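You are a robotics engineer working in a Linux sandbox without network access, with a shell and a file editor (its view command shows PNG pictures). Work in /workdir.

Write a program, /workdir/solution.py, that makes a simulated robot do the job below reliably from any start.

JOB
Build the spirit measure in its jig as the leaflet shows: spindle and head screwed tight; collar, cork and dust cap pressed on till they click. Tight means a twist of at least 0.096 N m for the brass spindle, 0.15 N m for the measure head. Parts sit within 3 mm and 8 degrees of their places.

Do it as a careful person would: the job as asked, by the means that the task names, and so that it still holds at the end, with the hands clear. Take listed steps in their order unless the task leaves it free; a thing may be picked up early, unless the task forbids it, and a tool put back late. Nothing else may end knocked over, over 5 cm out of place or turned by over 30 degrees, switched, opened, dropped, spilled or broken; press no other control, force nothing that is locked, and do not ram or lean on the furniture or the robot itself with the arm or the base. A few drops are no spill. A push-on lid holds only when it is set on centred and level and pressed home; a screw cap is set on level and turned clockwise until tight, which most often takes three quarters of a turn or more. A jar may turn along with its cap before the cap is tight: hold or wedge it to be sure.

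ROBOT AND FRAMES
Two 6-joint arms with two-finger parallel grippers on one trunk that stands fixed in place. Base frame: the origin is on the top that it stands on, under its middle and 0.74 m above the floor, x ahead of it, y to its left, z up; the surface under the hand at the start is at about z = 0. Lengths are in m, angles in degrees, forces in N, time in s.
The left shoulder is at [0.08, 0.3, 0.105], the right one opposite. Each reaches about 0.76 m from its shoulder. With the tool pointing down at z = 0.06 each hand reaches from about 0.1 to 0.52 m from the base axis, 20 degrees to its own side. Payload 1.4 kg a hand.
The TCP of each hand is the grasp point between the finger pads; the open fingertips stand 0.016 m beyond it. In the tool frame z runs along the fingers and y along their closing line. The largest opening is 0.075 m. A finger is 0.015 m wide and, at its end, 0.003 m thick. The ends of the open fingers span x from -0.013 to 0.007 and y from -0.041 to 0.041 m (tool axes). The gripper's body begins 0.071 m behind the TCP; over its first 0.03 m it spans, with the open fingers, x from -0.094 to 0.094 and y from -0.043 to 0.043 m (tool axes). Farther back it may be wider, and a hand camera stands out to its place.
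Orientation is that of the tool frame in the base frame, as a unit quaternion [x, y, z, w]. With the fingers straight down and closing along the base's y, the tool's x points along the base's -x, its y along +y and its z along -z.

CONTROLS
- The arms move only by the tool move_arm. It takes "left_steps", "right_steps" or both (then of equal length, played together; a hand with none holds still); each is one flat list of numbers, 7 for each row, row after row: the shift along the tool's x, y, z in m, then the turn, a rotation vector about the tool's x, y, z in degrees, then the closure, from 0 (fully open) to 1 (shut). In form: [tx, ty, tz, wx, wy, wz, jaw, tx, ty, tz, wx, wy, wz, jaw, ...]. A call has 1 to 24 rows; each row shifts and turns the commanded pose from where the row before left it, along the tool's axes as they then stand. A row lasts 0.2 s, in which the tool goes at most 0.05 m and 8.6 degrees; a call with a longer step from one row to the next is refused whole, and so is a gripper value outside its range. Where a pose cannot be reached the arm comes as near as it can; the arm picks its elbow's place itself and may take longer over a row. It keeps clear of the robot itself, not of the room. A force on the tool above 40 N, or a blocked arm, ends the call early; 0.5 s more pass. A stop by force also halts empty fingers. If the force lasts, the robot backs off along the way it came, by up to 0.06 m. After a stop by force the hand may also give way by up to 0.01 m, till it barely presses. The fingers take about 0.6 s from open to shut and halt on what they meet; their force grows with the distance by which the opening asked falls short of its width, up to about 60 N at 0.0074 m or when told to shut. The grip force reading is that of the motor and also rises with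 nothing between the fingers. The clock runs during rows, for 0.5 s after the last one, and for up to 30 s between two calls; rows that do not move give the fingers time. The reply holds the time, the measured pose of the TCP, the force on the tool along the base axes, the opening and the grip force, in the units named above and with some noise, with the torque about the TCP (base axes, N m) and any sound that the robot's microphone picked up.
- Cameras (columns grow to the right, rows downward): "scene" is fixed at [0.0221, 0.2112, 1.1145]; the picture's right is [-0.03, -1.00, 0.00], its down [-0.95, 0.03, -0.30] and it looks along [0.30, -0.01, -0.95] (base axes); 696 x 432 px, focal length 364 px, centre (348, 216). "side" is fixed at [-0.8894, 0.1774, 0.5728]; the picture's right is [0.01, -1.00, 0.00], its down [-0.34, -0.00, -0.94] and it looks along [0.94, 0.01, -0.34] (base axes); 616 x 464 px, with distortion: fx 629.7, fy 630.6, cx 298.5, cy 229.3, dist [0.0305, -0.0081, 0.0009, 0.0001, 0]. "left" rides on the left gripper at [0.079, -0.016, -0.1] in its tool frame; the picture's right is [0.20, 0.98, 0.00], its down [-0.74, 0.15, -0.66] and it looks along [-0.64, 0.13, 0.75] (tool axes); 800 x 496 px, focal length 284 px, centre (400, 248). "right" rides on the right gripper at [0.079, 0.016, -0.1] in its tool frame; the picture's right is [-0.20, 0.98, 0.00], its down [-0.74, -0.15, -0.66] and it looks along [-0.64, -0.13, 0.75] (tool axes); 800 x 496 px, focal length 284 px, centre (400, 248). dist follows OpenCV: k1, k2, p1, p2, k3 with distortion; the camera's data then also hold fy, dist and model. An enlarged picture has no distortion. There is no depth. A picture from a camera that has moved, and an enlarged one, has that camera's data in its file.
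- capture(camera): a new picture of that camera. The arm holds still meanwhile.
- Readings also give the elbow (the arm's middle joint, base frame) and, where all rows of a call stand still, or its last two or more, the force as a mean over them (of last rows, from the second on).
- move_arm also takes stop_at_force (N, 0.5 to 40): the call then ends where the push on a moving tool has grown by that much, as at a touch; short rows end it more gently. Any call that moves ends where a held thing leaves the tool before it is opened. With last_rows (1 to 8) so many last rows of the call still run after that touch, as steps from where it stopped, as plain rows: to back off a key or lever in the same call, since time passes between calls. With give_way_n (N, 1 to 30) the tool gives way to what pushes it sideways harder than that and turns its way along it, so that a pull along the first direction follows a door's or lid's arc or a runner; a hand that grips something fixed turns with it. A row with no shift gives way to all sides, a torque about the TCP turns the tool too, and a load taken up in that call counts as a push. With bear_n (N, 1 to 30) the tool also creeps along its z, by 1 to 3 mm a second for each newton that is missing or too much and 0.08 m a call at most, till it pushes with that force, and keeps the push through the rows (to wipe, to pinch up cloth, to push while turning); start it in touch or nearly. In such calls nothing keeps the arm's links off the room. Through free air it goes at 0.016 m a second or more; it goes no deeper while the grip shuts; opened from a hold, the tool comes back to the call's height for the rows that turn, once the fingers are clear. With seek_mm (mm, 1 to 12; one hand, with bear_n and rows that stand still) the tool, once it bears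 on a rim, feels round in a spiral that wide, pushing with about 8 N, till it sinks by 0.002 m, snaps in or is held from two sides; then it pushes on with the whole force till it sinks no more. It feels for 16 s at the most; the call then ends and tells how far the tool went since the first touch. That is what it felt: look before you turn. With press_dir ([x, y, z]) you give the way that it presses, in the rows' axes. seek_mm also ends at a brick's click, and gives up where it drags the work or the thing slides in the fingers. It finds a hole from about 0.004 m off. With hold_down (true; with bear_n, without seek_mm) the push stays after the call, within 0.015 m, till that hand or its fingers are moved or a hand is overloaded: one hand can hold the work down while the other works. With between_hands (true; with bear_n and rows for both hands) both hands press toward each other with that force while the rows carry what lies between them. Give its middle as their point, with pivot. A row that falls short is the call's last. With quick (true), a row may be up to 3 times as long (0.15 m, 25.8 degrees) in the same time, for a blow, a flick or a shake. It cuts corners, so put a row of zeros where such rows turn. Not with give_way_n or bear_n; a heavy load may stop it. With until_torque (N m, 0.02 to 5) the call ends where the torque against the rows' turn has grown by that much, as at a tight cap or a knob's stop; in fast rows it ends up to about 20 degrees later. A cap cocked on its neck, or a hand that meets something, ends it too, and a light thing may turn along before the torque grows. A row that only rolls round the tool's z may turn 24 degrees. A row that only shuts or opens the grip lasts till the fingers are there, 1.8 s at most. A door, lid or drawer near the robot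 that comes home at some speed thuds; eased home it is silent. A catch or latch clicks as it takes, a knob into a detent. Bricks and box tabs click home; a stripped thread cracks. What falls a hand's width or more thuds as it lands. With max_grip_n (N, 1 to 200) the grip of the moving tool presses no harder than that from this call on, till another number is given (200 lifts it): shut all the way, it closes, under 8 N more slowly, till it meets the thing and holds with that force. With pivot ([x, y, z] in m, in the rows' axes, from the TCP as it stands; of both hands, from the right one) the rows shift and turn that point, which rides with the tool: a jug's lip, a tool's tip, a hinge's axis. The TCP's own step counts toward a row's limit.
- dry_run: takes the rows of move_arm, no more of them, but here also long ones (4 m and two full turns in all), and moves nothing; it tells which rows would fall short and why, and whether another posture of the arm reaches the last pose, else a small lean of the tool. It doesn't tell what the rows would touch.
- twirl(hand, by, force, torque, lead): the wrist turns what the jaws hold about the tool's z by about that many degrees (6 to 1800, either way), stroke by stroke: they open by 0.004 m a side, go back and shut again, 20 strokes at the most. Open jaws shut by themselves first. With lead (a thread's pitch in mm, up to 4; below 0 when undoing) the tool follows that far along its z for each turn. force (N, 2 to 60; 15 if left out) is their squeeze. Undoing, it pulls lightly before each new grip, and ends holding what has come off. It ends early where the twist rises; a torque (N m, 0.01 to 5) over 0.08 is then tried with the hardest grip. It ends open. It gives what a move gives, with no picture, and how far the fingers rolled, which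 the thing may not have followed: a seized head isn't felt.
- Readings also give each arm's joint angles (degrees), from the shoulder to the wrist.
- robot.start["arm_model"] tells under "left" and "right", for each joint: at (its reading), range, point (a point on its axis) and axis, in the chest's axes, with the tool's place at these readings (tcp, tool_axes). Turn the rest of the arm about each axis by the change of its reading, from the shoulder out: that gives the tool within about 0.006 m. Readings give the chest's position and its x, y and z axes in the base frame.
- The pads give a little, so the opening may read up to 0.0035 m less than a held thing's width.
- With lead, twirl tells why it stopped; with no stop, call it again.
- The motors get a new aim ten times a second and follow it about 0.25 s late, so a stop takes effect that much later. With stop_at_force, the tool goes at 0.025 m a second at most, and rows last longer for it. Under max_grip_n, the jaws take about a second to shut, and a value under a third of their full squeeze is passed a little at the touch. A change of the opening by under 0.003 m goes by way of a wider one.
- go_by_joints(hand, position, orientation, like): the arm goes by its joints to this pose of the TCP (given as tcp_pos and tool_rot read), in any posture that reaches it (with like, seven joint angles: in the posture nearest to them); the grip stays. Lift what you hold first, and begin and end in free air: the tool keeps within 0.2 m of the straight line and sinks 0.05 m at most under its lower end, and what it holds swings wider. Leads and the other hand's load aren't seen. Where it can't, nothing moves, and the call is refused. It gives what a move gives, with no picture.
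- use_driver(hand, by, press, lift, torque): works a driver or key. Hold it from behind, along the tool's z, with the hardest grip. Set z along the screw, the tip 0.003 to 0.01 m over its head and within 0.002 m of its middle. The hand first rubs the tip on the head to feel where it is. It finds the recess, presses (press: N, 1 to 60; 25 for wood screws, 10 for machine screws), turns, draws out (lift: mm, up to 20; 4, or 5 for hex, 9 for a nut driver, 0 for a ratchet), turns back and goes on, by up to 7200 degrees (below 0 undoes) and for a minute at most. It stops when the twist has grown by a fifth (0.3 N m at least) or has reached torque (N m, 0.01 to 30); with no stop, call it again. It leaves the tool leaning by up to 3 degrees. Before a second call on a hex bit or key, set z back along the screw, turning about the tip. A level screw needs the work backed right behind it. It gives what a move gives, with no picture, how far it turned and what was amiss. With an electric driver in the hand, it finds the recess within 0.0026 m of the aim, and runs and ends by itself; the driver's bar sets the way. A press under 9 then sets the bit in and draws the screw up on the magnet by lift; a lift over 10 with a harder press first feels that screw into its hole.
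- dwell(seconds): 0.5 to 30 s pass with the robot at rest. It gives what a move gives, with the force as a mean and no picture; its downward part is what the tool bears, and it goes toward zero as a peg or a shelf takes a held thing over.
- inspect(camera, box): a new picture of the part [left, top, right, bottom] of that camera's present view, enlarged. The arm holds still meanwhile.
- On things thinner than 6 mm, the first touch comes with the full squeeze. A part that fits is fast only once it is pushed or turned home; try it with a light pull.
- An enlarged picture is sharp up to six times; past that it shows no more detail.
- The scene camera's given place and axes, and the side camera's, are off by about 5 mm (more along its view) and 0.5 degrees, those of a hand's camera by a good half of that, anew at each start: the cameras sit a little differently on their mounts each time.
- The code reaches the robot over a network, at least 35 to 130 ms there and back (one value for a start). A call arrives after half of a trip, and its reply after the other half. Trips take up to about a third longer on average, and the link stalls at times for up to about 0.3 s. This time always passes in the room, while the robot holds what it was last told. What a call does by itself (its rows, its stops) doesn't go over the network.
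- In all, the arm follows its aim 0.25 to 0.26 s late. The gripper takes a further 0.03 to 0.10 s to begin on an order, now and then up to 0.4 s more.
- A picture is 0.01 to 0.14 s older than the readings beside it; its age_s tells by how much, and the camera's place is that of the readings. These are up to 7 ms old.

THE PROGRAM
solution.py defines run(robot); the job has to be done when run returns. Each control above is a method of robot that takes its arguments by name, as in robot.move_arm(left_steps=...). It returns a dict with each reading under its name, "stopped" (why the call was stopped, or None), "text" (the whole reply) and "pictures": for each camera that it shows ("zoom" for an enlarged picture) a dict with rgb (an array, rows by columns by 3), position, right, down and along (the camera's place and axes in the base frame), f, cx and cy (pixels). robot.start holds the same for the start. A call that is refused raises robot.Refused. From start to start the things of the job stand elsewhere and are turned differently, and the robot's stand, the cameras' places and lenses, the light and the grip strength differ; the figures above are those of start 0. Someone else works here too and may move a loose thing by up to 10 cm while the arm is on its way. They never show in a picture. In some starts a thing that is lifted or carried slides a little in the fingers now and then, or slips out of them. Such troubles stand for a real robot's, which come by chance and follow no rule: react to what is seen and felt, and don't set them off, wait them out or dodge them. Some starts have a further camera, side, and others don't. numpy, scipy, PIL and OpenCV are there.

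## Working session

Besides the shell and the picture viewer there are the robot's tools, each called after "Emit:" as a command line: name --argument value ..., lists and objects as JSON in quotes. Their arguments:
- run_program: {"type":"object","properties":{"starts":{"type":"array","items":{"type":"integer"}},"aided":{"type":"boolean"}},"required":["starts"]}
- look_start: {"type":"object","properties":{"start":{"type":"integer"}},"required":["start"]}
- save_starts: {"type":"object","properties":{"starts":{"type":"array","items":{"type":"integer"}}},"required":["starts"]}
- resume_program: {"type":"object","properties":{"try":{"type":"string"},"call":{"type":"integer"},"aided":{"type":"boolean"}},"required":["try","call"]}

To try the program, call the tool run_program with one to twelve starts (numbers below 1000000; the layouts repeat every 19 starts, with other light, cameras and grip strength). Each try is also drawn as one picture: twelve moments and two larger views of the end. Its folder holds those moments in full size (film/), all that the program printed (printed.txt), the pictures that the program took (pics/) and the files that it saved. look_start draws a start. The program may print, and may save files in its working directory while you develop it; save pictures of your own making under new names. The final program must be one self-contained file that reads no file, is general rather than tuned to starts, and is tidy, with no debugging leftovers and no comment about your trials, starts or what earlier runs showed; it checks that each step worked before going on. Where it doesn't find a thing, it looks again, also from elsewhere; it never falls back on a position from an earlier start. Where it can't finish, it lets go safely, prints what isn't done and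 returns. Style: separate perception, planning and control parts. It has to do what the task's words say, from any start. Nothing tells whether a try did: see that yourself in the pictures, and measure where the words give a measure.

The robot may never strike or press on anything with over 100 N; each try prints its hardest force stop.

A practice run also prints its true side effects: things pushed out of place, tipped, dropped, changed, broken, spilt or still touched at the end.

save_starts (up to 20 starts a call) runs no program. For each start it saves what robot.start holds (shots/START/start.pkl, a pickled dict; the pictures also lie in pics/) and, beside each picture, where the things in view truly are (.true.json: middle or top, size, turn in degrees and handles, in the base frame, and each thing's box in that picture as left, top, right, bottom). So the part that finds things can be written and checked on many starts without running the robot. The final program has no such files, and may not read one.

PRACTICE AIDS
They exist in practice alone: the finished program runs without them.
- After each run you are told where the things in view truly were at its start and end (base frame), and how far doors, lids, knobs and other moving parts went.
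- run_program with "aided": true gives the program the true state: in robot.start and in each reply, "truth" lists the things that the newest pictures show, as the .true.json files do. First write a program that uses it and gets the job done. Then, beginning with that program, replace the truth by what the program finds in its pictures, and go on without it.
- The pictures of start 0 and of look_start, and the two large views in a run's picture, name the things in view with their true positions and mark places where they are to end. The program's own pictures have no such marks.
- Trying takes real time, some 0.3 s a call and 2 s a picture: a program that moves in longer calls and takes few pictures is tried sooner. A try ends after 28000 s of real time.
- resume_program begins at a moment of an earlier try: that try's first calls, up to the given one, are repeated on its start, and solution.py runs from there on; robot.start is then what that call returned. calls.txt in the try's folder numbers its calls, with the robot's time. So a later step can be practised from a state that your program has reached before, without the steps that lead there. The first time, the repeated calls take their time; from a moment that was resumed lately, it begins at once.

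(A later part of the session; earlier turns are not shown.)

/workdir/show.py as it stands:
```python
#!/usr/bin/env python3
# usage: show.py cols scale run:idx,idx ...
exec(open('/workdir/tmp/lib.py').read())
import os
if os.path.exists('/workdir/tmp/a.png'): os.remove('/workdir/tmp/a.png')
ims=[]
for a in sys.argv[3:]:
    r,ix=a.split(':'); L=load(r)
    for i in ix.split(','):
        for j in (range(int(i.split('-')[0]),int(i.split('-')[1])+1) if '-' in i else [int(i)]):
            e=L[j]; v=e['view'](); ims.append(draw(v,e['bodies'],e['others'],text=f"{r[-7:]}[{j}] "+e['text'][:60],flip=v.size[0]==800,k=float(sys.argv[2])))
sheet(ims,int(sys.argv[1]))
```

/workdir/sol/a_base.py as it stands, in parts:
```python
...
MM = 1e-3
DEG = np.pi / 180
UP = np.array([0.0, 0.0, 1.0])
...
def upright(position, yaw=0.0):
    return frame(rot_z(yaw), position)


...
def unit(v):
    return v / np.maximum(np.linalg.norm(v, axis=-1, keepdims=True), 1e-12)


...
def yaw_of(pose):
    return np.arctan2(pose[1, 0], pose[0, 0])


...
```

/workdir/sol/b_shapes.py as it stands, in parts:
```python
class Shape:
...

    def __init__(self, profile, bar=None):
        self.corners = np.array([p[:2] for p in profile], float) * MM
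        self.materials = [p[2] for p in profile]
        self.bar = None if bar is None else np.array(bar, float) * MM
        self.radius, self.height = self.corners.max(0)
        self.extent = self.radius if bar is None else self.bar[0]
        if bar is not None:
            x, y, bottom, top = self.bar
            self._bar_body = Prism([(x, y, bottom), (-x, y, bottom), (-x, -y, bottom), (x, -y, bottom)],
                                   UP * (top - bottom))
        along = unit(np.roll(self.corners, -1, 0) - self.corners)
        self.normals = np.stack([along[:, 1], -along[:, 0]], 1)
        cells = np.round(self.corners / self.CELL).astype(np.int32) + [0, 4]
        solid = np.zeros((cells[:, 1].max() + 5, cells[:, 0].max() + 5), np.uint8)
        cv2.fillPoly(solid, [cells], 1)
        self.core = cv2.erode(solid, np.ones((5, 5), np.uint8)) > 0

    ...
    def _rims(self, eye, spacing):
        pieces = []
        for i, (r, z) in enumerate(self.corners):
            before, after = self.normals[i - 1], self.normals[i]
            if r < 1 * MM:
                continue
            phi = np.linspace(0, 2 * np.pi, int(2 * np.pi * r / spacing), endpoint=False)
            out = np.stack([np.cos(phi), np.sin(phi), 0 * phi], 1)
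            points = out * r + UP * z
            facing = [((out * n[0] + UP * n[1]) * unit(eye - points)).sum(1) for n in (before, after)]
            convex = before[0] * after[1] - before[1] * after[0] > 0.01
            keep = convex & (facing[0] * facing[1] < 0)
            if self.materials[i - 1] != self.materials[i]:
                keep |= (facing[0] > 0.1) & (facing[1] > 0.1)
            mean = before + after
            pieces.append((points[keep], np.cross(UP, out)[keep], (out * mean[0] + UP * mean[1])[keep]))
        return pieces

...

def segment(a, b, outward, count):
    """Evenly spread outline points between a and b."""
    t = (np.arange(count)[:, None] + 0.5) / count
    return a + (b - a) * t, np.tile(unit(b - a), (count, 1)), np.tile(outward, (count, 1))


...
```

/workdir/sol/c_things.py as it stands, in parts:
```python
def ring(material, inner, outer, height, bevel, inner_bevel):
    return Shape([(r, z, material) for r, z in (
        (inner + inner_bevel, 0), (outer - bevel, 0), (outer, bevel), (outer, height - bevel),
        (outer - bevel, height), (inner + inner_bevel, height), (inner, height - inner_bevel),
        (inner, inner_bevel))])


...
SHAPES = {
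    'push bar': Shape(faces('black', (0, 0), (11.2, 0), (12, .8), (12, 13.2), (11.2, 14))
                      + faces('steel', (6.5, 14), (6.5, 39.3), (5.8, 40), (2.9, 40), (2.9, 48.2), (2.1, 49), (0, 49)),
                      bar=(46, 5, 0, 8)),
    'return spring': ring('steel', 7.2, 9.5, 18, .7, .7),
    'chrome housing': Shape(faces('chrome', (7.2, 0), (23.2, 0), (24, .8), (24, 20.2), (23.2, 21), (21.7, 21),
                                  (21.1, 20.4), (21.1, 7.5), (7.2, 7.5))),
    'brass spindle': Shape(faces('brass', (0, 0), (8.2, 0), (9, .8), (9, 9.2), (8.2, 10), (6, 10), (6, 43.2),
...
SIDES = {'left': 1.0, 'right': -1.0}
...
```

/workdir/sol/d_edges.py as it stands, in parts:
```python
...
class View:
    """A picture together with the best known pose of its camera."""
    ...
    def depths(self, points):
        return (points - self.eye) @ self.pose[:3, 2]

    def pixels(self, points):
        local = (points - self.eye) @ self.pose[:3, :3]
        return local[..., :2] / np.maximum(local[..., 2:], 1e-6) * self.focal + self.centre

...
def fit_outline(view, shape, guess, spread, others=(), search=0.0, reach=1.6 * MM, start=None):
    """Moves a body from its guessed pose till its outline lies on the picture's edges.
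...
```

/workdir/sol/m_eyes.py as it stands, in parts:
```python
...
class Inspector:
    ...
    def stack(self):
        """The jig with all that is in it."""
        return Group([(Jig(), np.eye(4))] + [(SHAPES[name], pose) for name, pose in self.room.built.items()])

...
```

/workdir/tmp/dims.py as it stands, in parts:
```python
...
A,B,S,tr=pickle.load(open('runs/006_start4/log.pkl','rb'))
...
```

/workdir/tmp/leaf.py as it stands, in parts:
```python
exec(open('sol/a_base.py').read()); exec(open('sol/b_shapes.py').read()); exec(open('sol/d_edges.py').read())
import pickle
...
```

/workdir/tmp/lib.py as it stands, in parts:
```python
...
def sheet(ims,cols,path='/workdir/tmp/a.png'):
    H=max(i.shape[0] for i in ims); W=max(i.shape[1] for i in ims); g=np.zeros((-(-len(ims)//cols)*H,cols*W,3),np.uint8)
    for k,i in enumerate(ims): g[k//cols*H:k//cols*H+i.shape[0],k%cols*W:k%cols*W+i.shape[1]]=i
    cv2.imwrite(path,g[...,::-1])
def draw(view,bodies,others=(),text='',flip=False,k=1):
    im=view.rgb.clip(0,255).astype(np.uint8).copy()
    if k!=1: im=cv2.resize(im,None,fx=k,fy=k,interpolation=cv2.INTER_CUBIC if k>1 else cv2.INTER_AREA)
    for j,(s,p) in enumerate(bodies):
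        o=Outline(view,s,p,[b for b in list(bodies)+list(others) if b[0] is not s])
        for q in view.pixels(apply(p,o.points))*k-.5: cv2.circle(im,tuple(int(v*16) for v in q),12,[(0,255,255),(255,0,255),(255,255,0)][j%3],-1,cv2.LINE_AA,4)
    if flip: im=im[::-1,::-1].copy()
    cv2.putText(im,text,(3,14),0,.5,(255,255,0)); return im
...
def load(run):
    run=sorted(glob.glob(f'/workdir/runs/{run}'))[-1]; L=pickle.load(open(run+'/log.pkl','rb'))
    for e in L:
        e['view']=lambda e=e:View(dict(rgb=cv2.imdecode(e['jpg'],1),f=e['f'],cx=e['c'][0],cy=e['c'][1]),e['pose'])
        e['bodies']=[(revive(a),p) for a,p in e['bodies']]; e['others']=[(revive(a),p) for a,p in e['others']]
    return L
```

View /workdir/tmp/a.png

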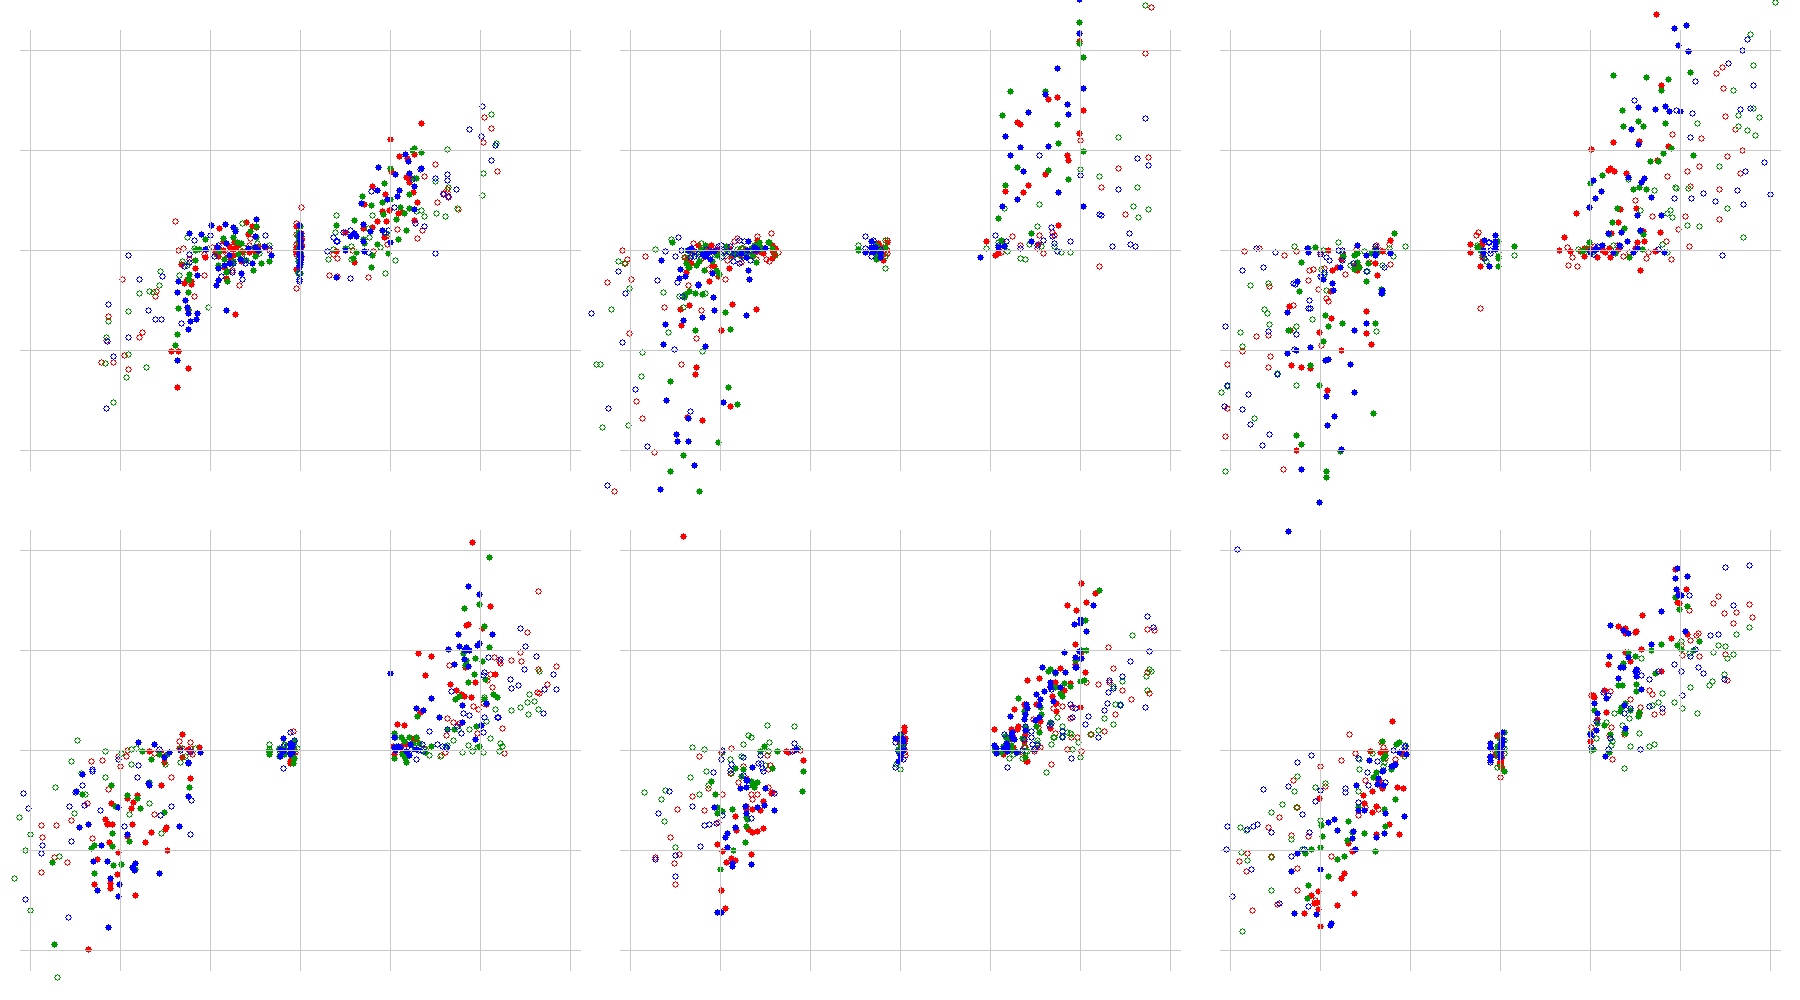

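```bash
cd /workdir && cat > tmp/p2.py <<'E'
exec(open('tmp/lib.py').read())
R=[]
for si,s in enumerate((13,5,10)):
    D=pickle.load(open(f'runs/011_start{s}/d.pkl','rb'))
    for hi,h in enumerate(SIDES):
        for k in range(3):
            d=[e for e in D if e[0]==h and e[1]==k]
            lag=np.array([(e[4]-e[5])/DEG for e in d if e[2]=='drag']); lo,hi_=np.sort(lag,0)[:2].mean(0),np.sort(lag,0)[2:].mean(0)
            if si==0 and hi==0: print('tau',d[0][6],'q',d[0][3]/DEG)
            last=np.zeros(6)
            for e in d:
                if e[2]=='drag': continue
                for j in range(6):
                    a=(e[4]-e[3])[j]/DEG; m=(e[5]-e[3])[j]/DEG; w=e[6][j]
                    if w: R.append((j,si*2+hi,k,e[2],w,a*w,m*w,(hi_[j] if w>0 else -lo[j]),last[j]*w,e[3][j]/DEG,abs(d[0][6][j])))
                    if abs(m)>.1: last[j]=np.sign(m)
R=np.array(R)
for j in range(6):
    r=R[R[:,0]==j]; arm,k,rows,w,a,m,lag,last,q,tau=r[:,1:].T; two=(rows==2).astype(int)
    def f1(p): return np.maximum(0,p[two]*(a-lag-p[2+two]-p[4]*last))-m
    o=least_squares(f1,[.4,.7,0,0,0]); e=o.fun
    g=(arm*6+k*2+(w>0)).astype(int)
    def f2(p): return np.r_[np.maximum(0,p[two]*(a-lag-p[2+two]-p[4]*last-p[5:][g]))-m,.05*p[5:]]
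    o2=least_squares(f2,np.r_[o.x,np.zeros(36)]); e2=o2.fun[:len(a)]
    ai=arm.astype(int)
    def f3(p): return np.r_[np.maximum(0,p[two]*(a-p[2+two]-p[4]*last-p[5]*(tau-tau.mean())-p[6]*w-p[7:13][ai]-p[13:19][ai]*w))-m,.05*p[7:]]
    o3=least_squares(f3,np.r_[o.x[:2],lag.mean(),lag.mean(),0,0,0,np.zeros(12)]); e3=o3.fun[:len(a)]
    mv=m>.08
    print(j,'lag-based',o.x,'rms %.2f %.2f'%(e[mv&(two==0)].std(),e[mv&(two==1)].std()),'| free',o2.x[:5],'rms %.2f %.2f'%(e2[mv&(two==0)].std(),e2[mv&(two==1)].std()),'thr sd %.2f'%o2.x[5:].std())
    print('    load',o3.x[:7],'tau',tau.mean().round(2),'sd',o3.x[7:13].std().round(2),o3.x[13:].std().round(2),'rms %.2f %.2f'%(e3[mv&(two==0)].std(),e3[mv&(two==1)].std()))
E
python tmp/p2.py
```

```text
tau [ 0.    7.81  5.63  0.35 -0.    0.  ] q [-17.09  15.42  84.21  69.83   0.21   0.48]
tau [0.   4.46 5.63 0.39 0.03 0.  ] q [-16.01  -8.18 104.22  72.29  -5.49 -26.89]
tau [ 0.    9.82  5.87  0.67 -0.04 -0.  ] q [-16.6   28.73  65.49  65.05   5.95  16.8 ]
0 lag-based [0.47 0.54 0.45 0.09 0.  ] rms 0.12 0.12 | free [0.41 0.53 0.33 0.08 0.01] rms 0.11 0.10 thr sd 0.16
    load [ 0.44  0.53  0.97  0.65  0.01  5.58 -0.1 ] tau 0.0 sd 0.06 0.09 rms 0.12 0.11
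1 lag-based [ 0.64  0.87  0.56 -0.04  0.03] rms 0.20 0.21 | free [0.63 0.89 0.55 0.01 0.02] rms 0.17 0.15 thr sd 0.20
    load [ 0.63  0.91  2.12  1.59  0.03  0.18 -0.22] tau 7.41 sd 0.1 0.12 rms 0.17 0.17
2 lag-based [ 0.38  0.49 -0.04 -0.42 -0.02] rms 0.28 0.29 | free [ 0.47  0.76  0.11 -0.16 -0.04] rms 0.25 0.25 thr sd 0.29
    load [ 0.44  0.68  1.39  1.13 -0.04  0.06 -0.14] tau 5.71 sd 0.1 0.18 rms 0.26 0.26
3 lag-based [ 0.32  0.47  0.06 -0.37  0.06] rms 0.16 0.17 | free [ 0.35  0.59  0.11 -0.24  0.06] rms 0.14 0.15 thr sd 0.20
    load [ 0.36  0.52  1.56  1.13  0.04  0.33 -0.05] tau 0.47 sd 0.18 0.15 rms 0.15 0.16
4 lag-based [ 0.34  0.64  0.23 -0.05  0.04] rms 0.10 0.10 | free [ 0.35  0.64  0.24 -0.06  0.02] rms 0.09 0.08 thr sd 0.11
    load [ 0.36  0.63  1.53  1.19  0.02 -0.05  0.01] tau 0.02 sd 0.14 0.11 rms 0.09 0.09
5 lag-based [ 0.38  0.58  0.11 -0.15  0.04] rms 0.14 0.14 | free [ 0.37  0.57  0.08 -0.17  0.02] rms 0.12 0.11 thr sd 0.16
    load [  0.36   0.58   1.07   0.86   0.04 -67.97  -0.11] tau 0.0 sd 0.16 0.12 rms 0.12 0.12
```

```bash
cd /workdir && head -9 runs/010_start16/notes.txt | cut -c1-150; ./show.py 3 0.8 010_start16:4,5,11,12,13,14
```

```text
[0]     8 scene
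[1]    22 mount right 0.90 [ 2.55  1.8  -0.14  1.08 -1.88  2.97]
[2]    23 mount right 0.82 [ 2.58  1.78 -0.21  0.13 -1.61  1.74]
[3]    24 mount right 0.84 [ 2.5   1.76 -0.09 -0.03 -1.24  1.67]
[4]    24 jig right 0.66 [ 4.08  4.35  4.71 -1.08 -1.31  1.07]
[5]    28 jig right 0.59 [-0.71 -1.93 -2.84 -0.69 -0.38 -0.18]
[6]    31 jig right 0.67 [0.67 1.09 1.84 0.12 0.01 0.09]
[7]    34 jig right 0.66 [-0.27 -0.28 -0.77  0.05  0.35 -0.12]
   34 right [-0.5  -0.23  0.22  1.99 -0.08  1.15  0.    0.04  0.07  0.23  0.39  0.   -0.15 -0.01  0.   -0.09 -0.07 -0.17] [ 0.04 -0.3   0.29] [0.07 0.
```

View /workdir/tmp/a.png

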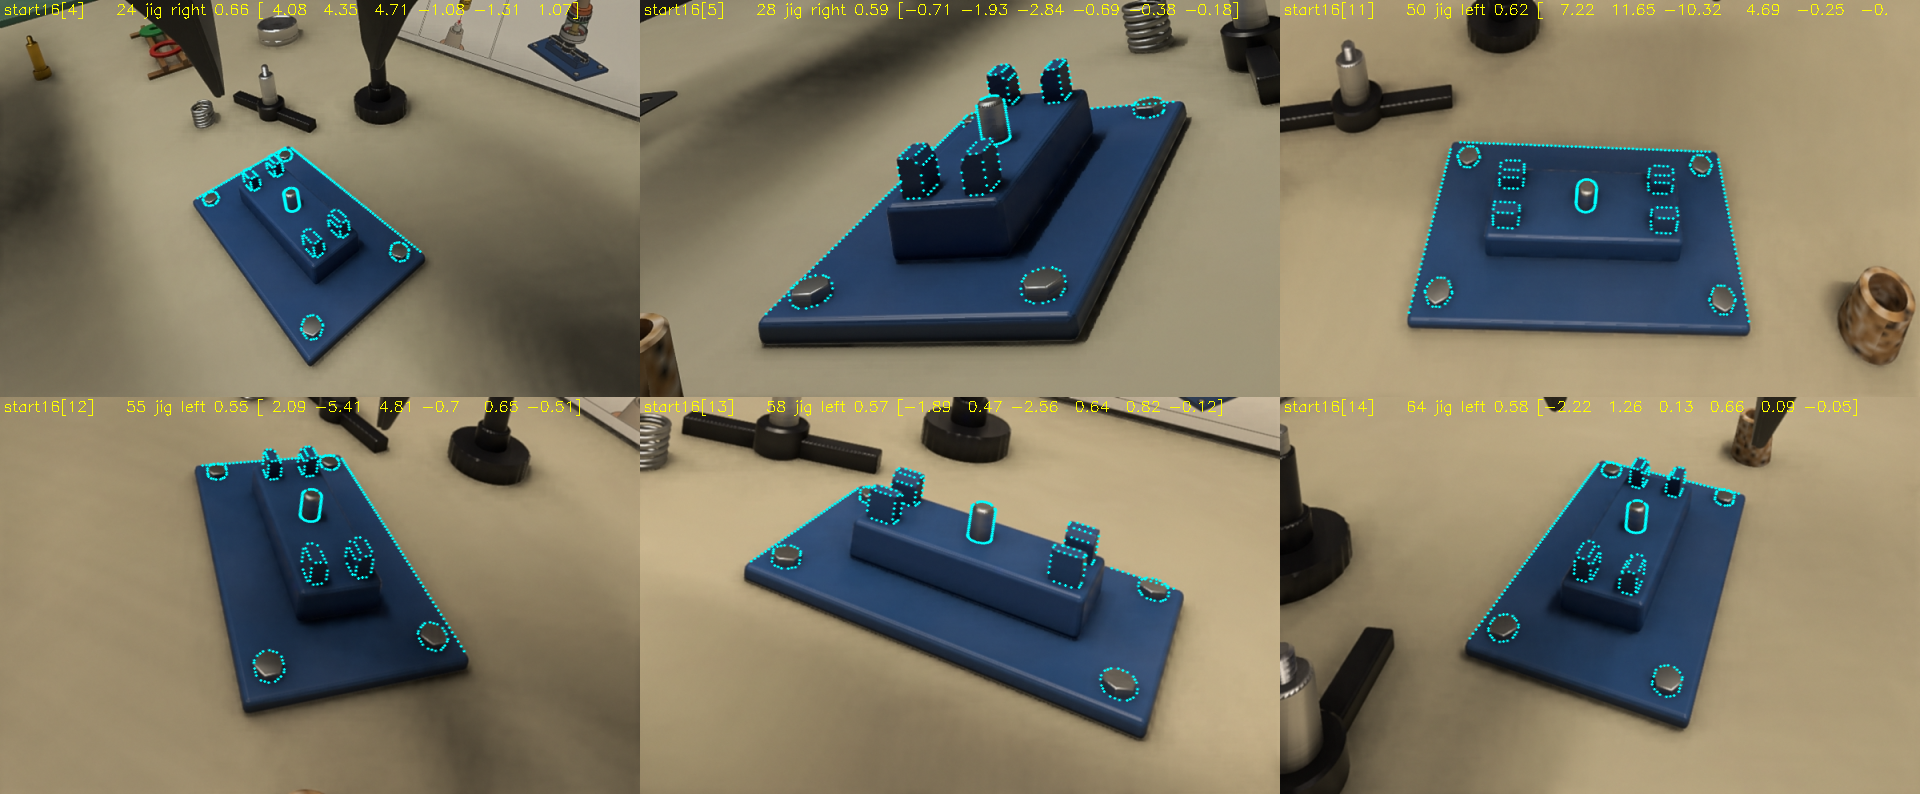

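```bash
cd /workdir && cat > tmp/sub.py <<'E'
def sub(path,*pairs):
    s=open(path).read()
    for a,b in pairs:
        assert a in s,(path,a); s=s.replace(a,b)
    open(path,'w').write(s)
def between(path,start,end,new):
    s=open(path).read(); a=s.index(start); b=s.index(end,a) if end else len(s)
    open(path,'w').write(s[:a]+new+s[b:])
E
python - <<'E'
exec(open('tmp/sub.py').read())
sub('sol/b_shapes.py',("def __init__(self, profile, bar=None):","def __init__(self, profile, bar=None, creases=()):"),
("        self.materials = [p[2] for p in profile]\n","        self.materials = [p[2] for p in profile]\n        self.creases = creases\n"),
("if self.materials[i - 1] != self.materials[i]:","if self.materials[i - 1] != self.materials[i] or i in self.creases:"),
("in mm.\n    \"\"\"\n    CELL","in mm.\n    creases numbers those corners of the profile that show as lines within one material.\n    \"\"\"\n    CELL"),
("def segment(a, b",'''class Coil(Shape):
    """A right-handed coil of round wire, in mm."""

    def __init__(self, material, radius, wire, height, turns):
        super().__init__([(radius + dr * wire, z, material) for dr, z in ((-1, 0), (1, 0), (1, height), (-1, height))])
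        self.middle, self.wire, self.turns = radius * MM, wire * MM, turns
        self.pitch = (self.height - 2 * self.wire) / turns

    def contains(self, points):
        phase = np.arctan2(points[..., 1], points[..., 0]) / (2 * np.pi) % 1
        level = (points[..., 2] - self.wire) / self.pitch
        turn = phase + np.clip(np.round(level - phase), 0, np.floor(self.turns - phase))
        radial = np.hypot(points[..., 0], points[..., 1]) - self.middle
        return np.hypot(radial, (level - turn) * self.pitch) < self.wire - 0.15 * MM

    def outline(self, eye, spacing=1.0 * MM):
        turn = np.linspace(0, self.turns, int(self.turns * 5 * self.middle / spacing))
        out = np.stack([np.cos(2 * np.pi * turn), np.sin(2 * np.pi * turn), 0 * turn], 1)
        centres = out * self.middle + UP * (self.wire + self.pitch * turn[:, None])
        tangents = unit(np.cross(UP, out) * 2 * np.pi * self.middle + UP * self.pitch)
        normals = unit(np.cross(tangents, eye - centres))
        normals = np.vstack([normals, -normals])
        return np.tile(centres, (2, 1)) + normals * self.wire, np.tile(tangents, (2, 1)), normals


def segment(a, b'''))
sub('sol/c_things.py',("ring('steel', 7.2, 9.5, 18, .7, .7)","Coil('steel', 8.35, 1.15, 18, 6)"),
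("(21.1, 20.4), (21.1, 7.5), (7.2, 7.5))),","(21.1, 20.4), (21.1, 7.5), (8.2, 7.5), (7.2, 6.5)), creases=(3, 5, 7, 8)),"))
E
cat > tmp/coil.py <<'E'
exec(open('tmp/lib.py').read())
L=load('010_start13'); obs=[(L[i]['view'](),L[i]['bodies'][0][1],L[i]['others']) for i in (25,26,27)]
res=[]
for turns in (5,5.5,6,6.5):
  for wire in (1.0,1.15):
    C=Coil('steel',9.5-wire,wire,18,turns); out=[]
    for v,p,o in obs:
        fs=[fit_outline(v,C,p@upright([0,0,0],y*DEG),np.array([.002,.002,.002,.01,.01,.5]),o,reach=1*MM) for y in range(0,360,45)]
        out.append(max(fs,key=lambda f:f.support))
    print(turns,wire,['%.2f %.0f'%(f.support,yaw_of(f.pose)/DEG) for f in out]); res.append((np.mean([f.support for f in out]),C,out))
_,C,out=max(res,key=lambda r:r[0])
ims=[draw(v,[(C,f.pose)],o,flip=True,k=2)[100:900,450:1150] for (v,p,o),f in zip(obs,out)][1:]
e=L[37]; v=e['view'](); f=fit_outline(v,SHAPES['chrome housing'],e['bodies'][0][1],np.array([.005,.005,.005,.01,.01,.01]),e['others']); print(f.support)
ims.append(draw(v,[(SHAPES['chrome housing'],f.pose)],flip=True,k=2)[100:900,450:1150])
sheet(ims,3)
st=pickle.load(open('shots/9/start.pkl','rb')); print(st['left_tcp_pos'],st['right_tcp_pos'],st['chest position'])
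E
python tmp/coil.py
```

```text
5 1.0 ['0.71 128', '0.69 -96', '0.78 -98']
5 1.15 ['0.70 -99', '0.66 79', '0.85 -58']
5.5 1.0 ['0.67 174', '0.62 84', '0.70 -6']
5.5 1.15 ['0.64 84', '0.61 82', '0.67 -52']
6 1.0 ['0.61 175', '0.60 -53', '0.69 -93']
6 1.15 ['0.64 -141', '0.57 -138', '0.70 85']
6.5 1.0 ['0.63 -94', '0.63 129', '0.68 133']
6.5 1.15 ['0.63 -50', '0.60 84', '0.68 -95']
0.29176548244138095
[0.2402, 0.4604, 0.1277] [0.3996, -0.2917, 0.1227] [-0.0001, 0.0001, 0.105]
```

View /workdir/tmp/a.png

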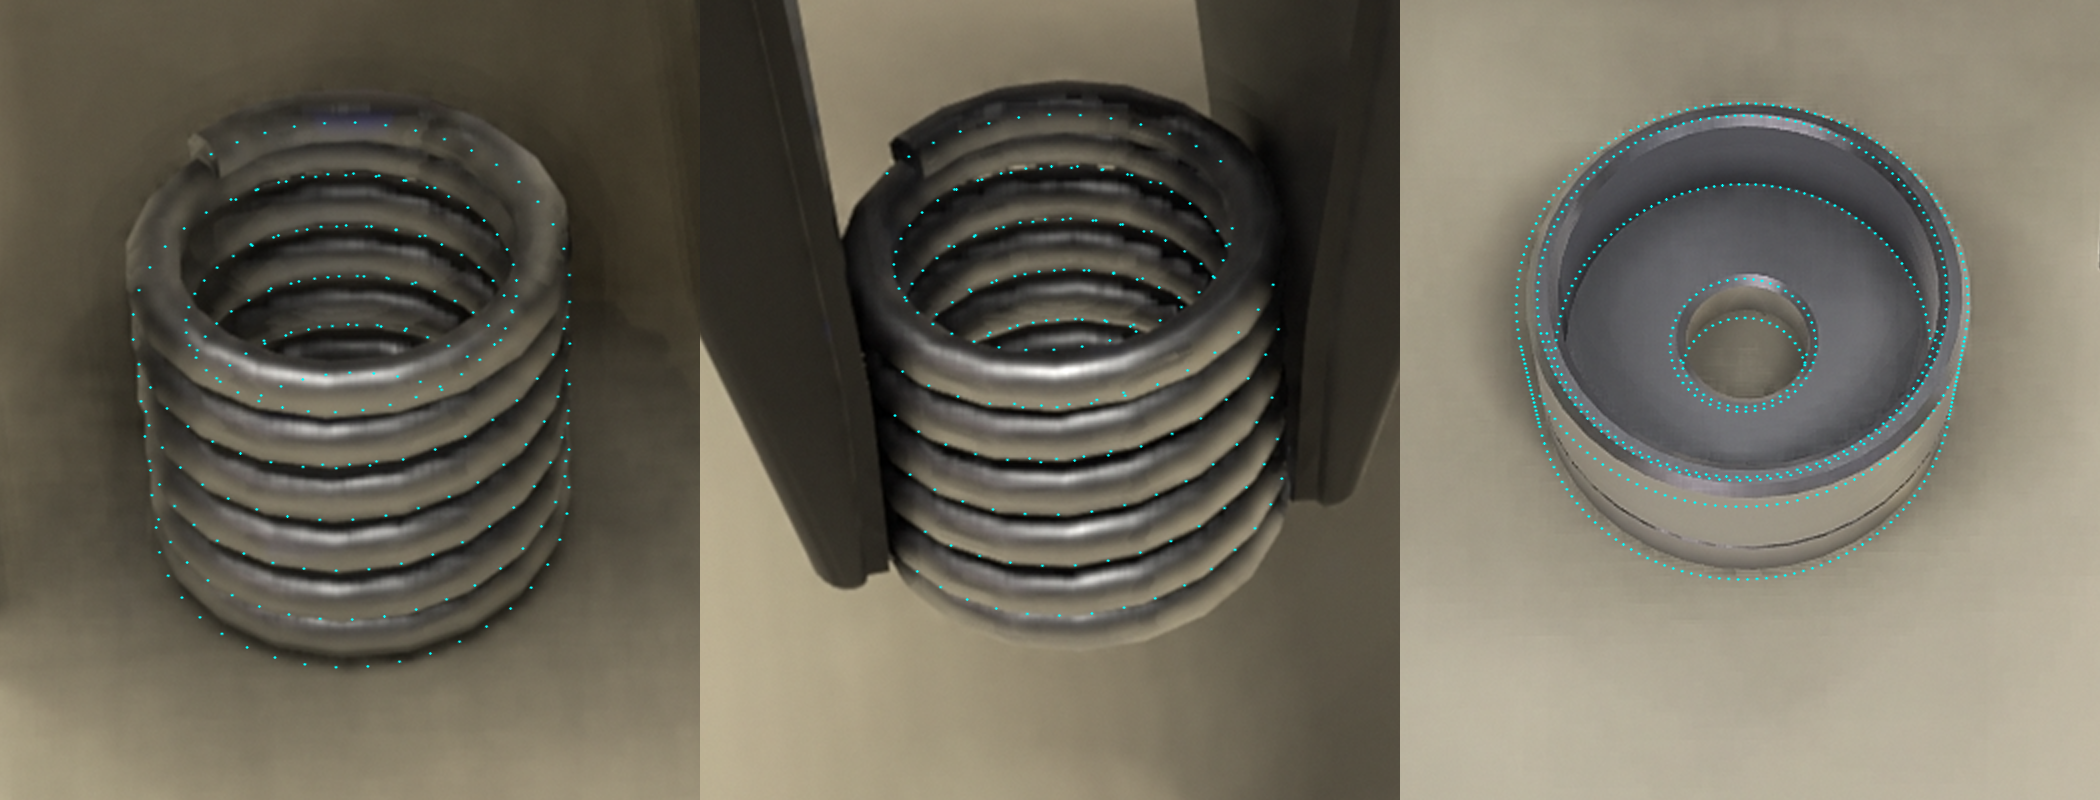

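```bash
cd /workdir && python - <<'E'
exec(open('tmp/sub.py').read())
between('sol/b_shapes.py','class Coil','def segment','''class Coil(Shape):
    """A right-handed coil of round wire, in mm. The wire's middle rises from the foot to the top."""

    def __init__(self, material, radius, wire, height, turns):
        super().__init__([(radius + dr * wire, z, material) for dr, z in ((-1, 0), (1, 0), (1, height), (-1, height))])
        self.middle, self.wire, self.turns, self.pitch = radius * MM, wire * MM, turns, self.height / turns

    def contains(self, points):
        phase = np.arctan2(points[..., 1], points[..., 0]) / (2 * np.pi) % 1
        level = points[..., 2] / self.pitch
        turn = phase + np.clip(np.round(level - phase), 0, self.turns - 1)
        radial = np.hypot(points[..., 0], points[..., 1]) - self.middle
        return np.hypot(radial, (level - turn) * self.pitch) < self.wire - 0.1 * MM

    def outline(self, eye, spacing=1.0 * MM):
        turn = np.linspace(0, self.turns, int(self.turns * 5 * self.middle / spacing))
        out = np.stack([np.cos(2 * np.pi * turn), np.sin(2 * np.pi * turn), 0 * turn], 1)
        centres = out * self.middle + UP * self.pitch * turn[:, None]
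        tangents = unit(np.cross(UP, out) * 2 * np.pi * self.middle + UP * self.pitch)
        normals = unit(np.cross(tangents, eye - centres))
        normals = np.vstack([normals, -normals])
        return np.tile(centres, (2, 1)) + normals * self.wire, np.tile(tangents, (2, 1)), normals


''')
s=open('tmp/coil.py').read()
s=s.replace("for turns in (5,5.5,6,6.5):\n  for wire in (1.0,1.15):\n    C=Coil('steel',9.5-wire,wire,18,turns)","for turns in (8.2,8.35,8.5):\n  for wire in (1.1,1.25,1.4):\n    C=Coil('steel',turns,wire,18,6)")
s=s.replace("'%.2f %.0f'%(f.support,yaw_of(f.pose)/DEG)","'%.2f %.0f %s'%(f.support,yaw_of(f.pose)/DEG,f.position*1000)")
s=s[:s.index("e=L[37]")]+'''
E=pickle.load(open(glob.glob('runs/00[2-8]*/*.pkl')[0],'rb')) if 0 else None
exec(open('tmp/dims.py').read().split('if __name__')[0].replace("exec(","(lambda *a:0)("))
for i,e in enumerate(E):
    if e['name']=='chrome housing':
        v=View(e['pic']); c=v.pixels(tr['chrome housing']); h=.04*v.focal/v.depths(tr['chrome housing'])
        ims.append(cv2.resize(cv2.getRectSubPix(v.rgb,(int(2*h),int(2*h)),tuple(map(float,c))),(700,700),interpolation=cv2.INTER_CUBIC).clip(0,255).astype(np.uint8)[::-1,::-1])
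sheet(ims,3)
'''
open('tmp/coil.py','w').write(s)
E
cat tmp/dims.py | head -12; python tmp/coil.py
```

```text
exec(open('sol/a_base.py').read()); exec(open('sol/b_shapes.py').read())
import pickle
np.set_printoptions(precision=2,suppress=True,linewidth=200)
A,B,S,tr=pickle.load(open('runs/006_start4/log.pkl','rb'))
E=[e for e in A+B if e.get('name') in tr]
def virt(p,P,half=0.035,n=330):
    a=P-p['position']; d=np.linalg.norm(a); a/=d
    r=np.cross(a,[0,0,1]); r/=np.linalg.norm(r); dn=np.cross(a,r)
    f=n/2/half*d
    K=np.array([[p['f'],0,p['cx']],[0,p['f'],p['cy']],[0,0,1]]); Kv=np.array([[f,0,n/2],[0,f,n/2],[0,0,1]])
    H=K@np.stack([p['right'],p['down'],p['along']])@np.stack([r,dn,a],1)@np.linalg.inv(Kv)
    return cv2.warpPerspective(p['rgb'],H,(n,n),flags=cv2.INTER_CUBIC|cv2.WARP_INVERSE_MAP)
8.2 1.1 ['0.65 131 [ 159.57 -125.25   -1.78]', '0.63 37 [ 159.09 -125.02   -0.91]', '0.68 173 [ 160.37 -125.3    50.79]']
8.2 1.25 ['0.66 -96 [ 158.81 -125.53   -0.95]', '0.64 39 [ 159.99 -124.31   -1.93]', '0.70 -143 [ 160.43 -125.47   51.13]']
8.2 1.4 ['0.64 -96 [ 159.01 -125.55   -1.01]', '0.63 -5 [ 160.39 -124.08   -2.45]', '0.70 -95 [ 161.27 -124.29   49.75]']
8.35 1.1 ['0.65 38 [ 158.6  -125.84   -0.16]', '0.66 -7 [ 159.47 -124.85   -1.23]', '0.69 -97 [ 160.69 -124.42   50.42]']
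8.35 1.25 ['0.68 -9 [ 158.06 -126.41    0.98]', '0.62 41 [ 160.75 -123.67   -2.8 ]', '0.69 -142 [ 160.92 -125.05   50.57]']
8.35 1.4 ['0.63 89 [ 160.54 -124.49   -3.4 ]', '0.61 -6 [ 159.95 -124.09   -2.08]', '0.68 -139 [ 162.22 -123.89   48.79]']
8.5 1.1 ['0.67 85 [ 159.61 -125.06   -1.7 ]', '0.66 38 [ 159.69 -124.55   -1.31]', '0.71 131 [ 161.65 -124.09   48.79]']
8.5 1.25 ['0.67 -51 [ 158.85 -125.76   -0.89]', '0.60 -143 [ 158.89 -125.17   -0.98]', '0.68 175 [ 161.7  -124.34   49.25]']
8.5 1.4 ['0.66 -49 [ 159.42 -125.25   -1.77]', '0.60 -4 [ 160.63 -123.64   -2.74]', '0.66 -93 [ 162.6  -123.49   48.57]']
```

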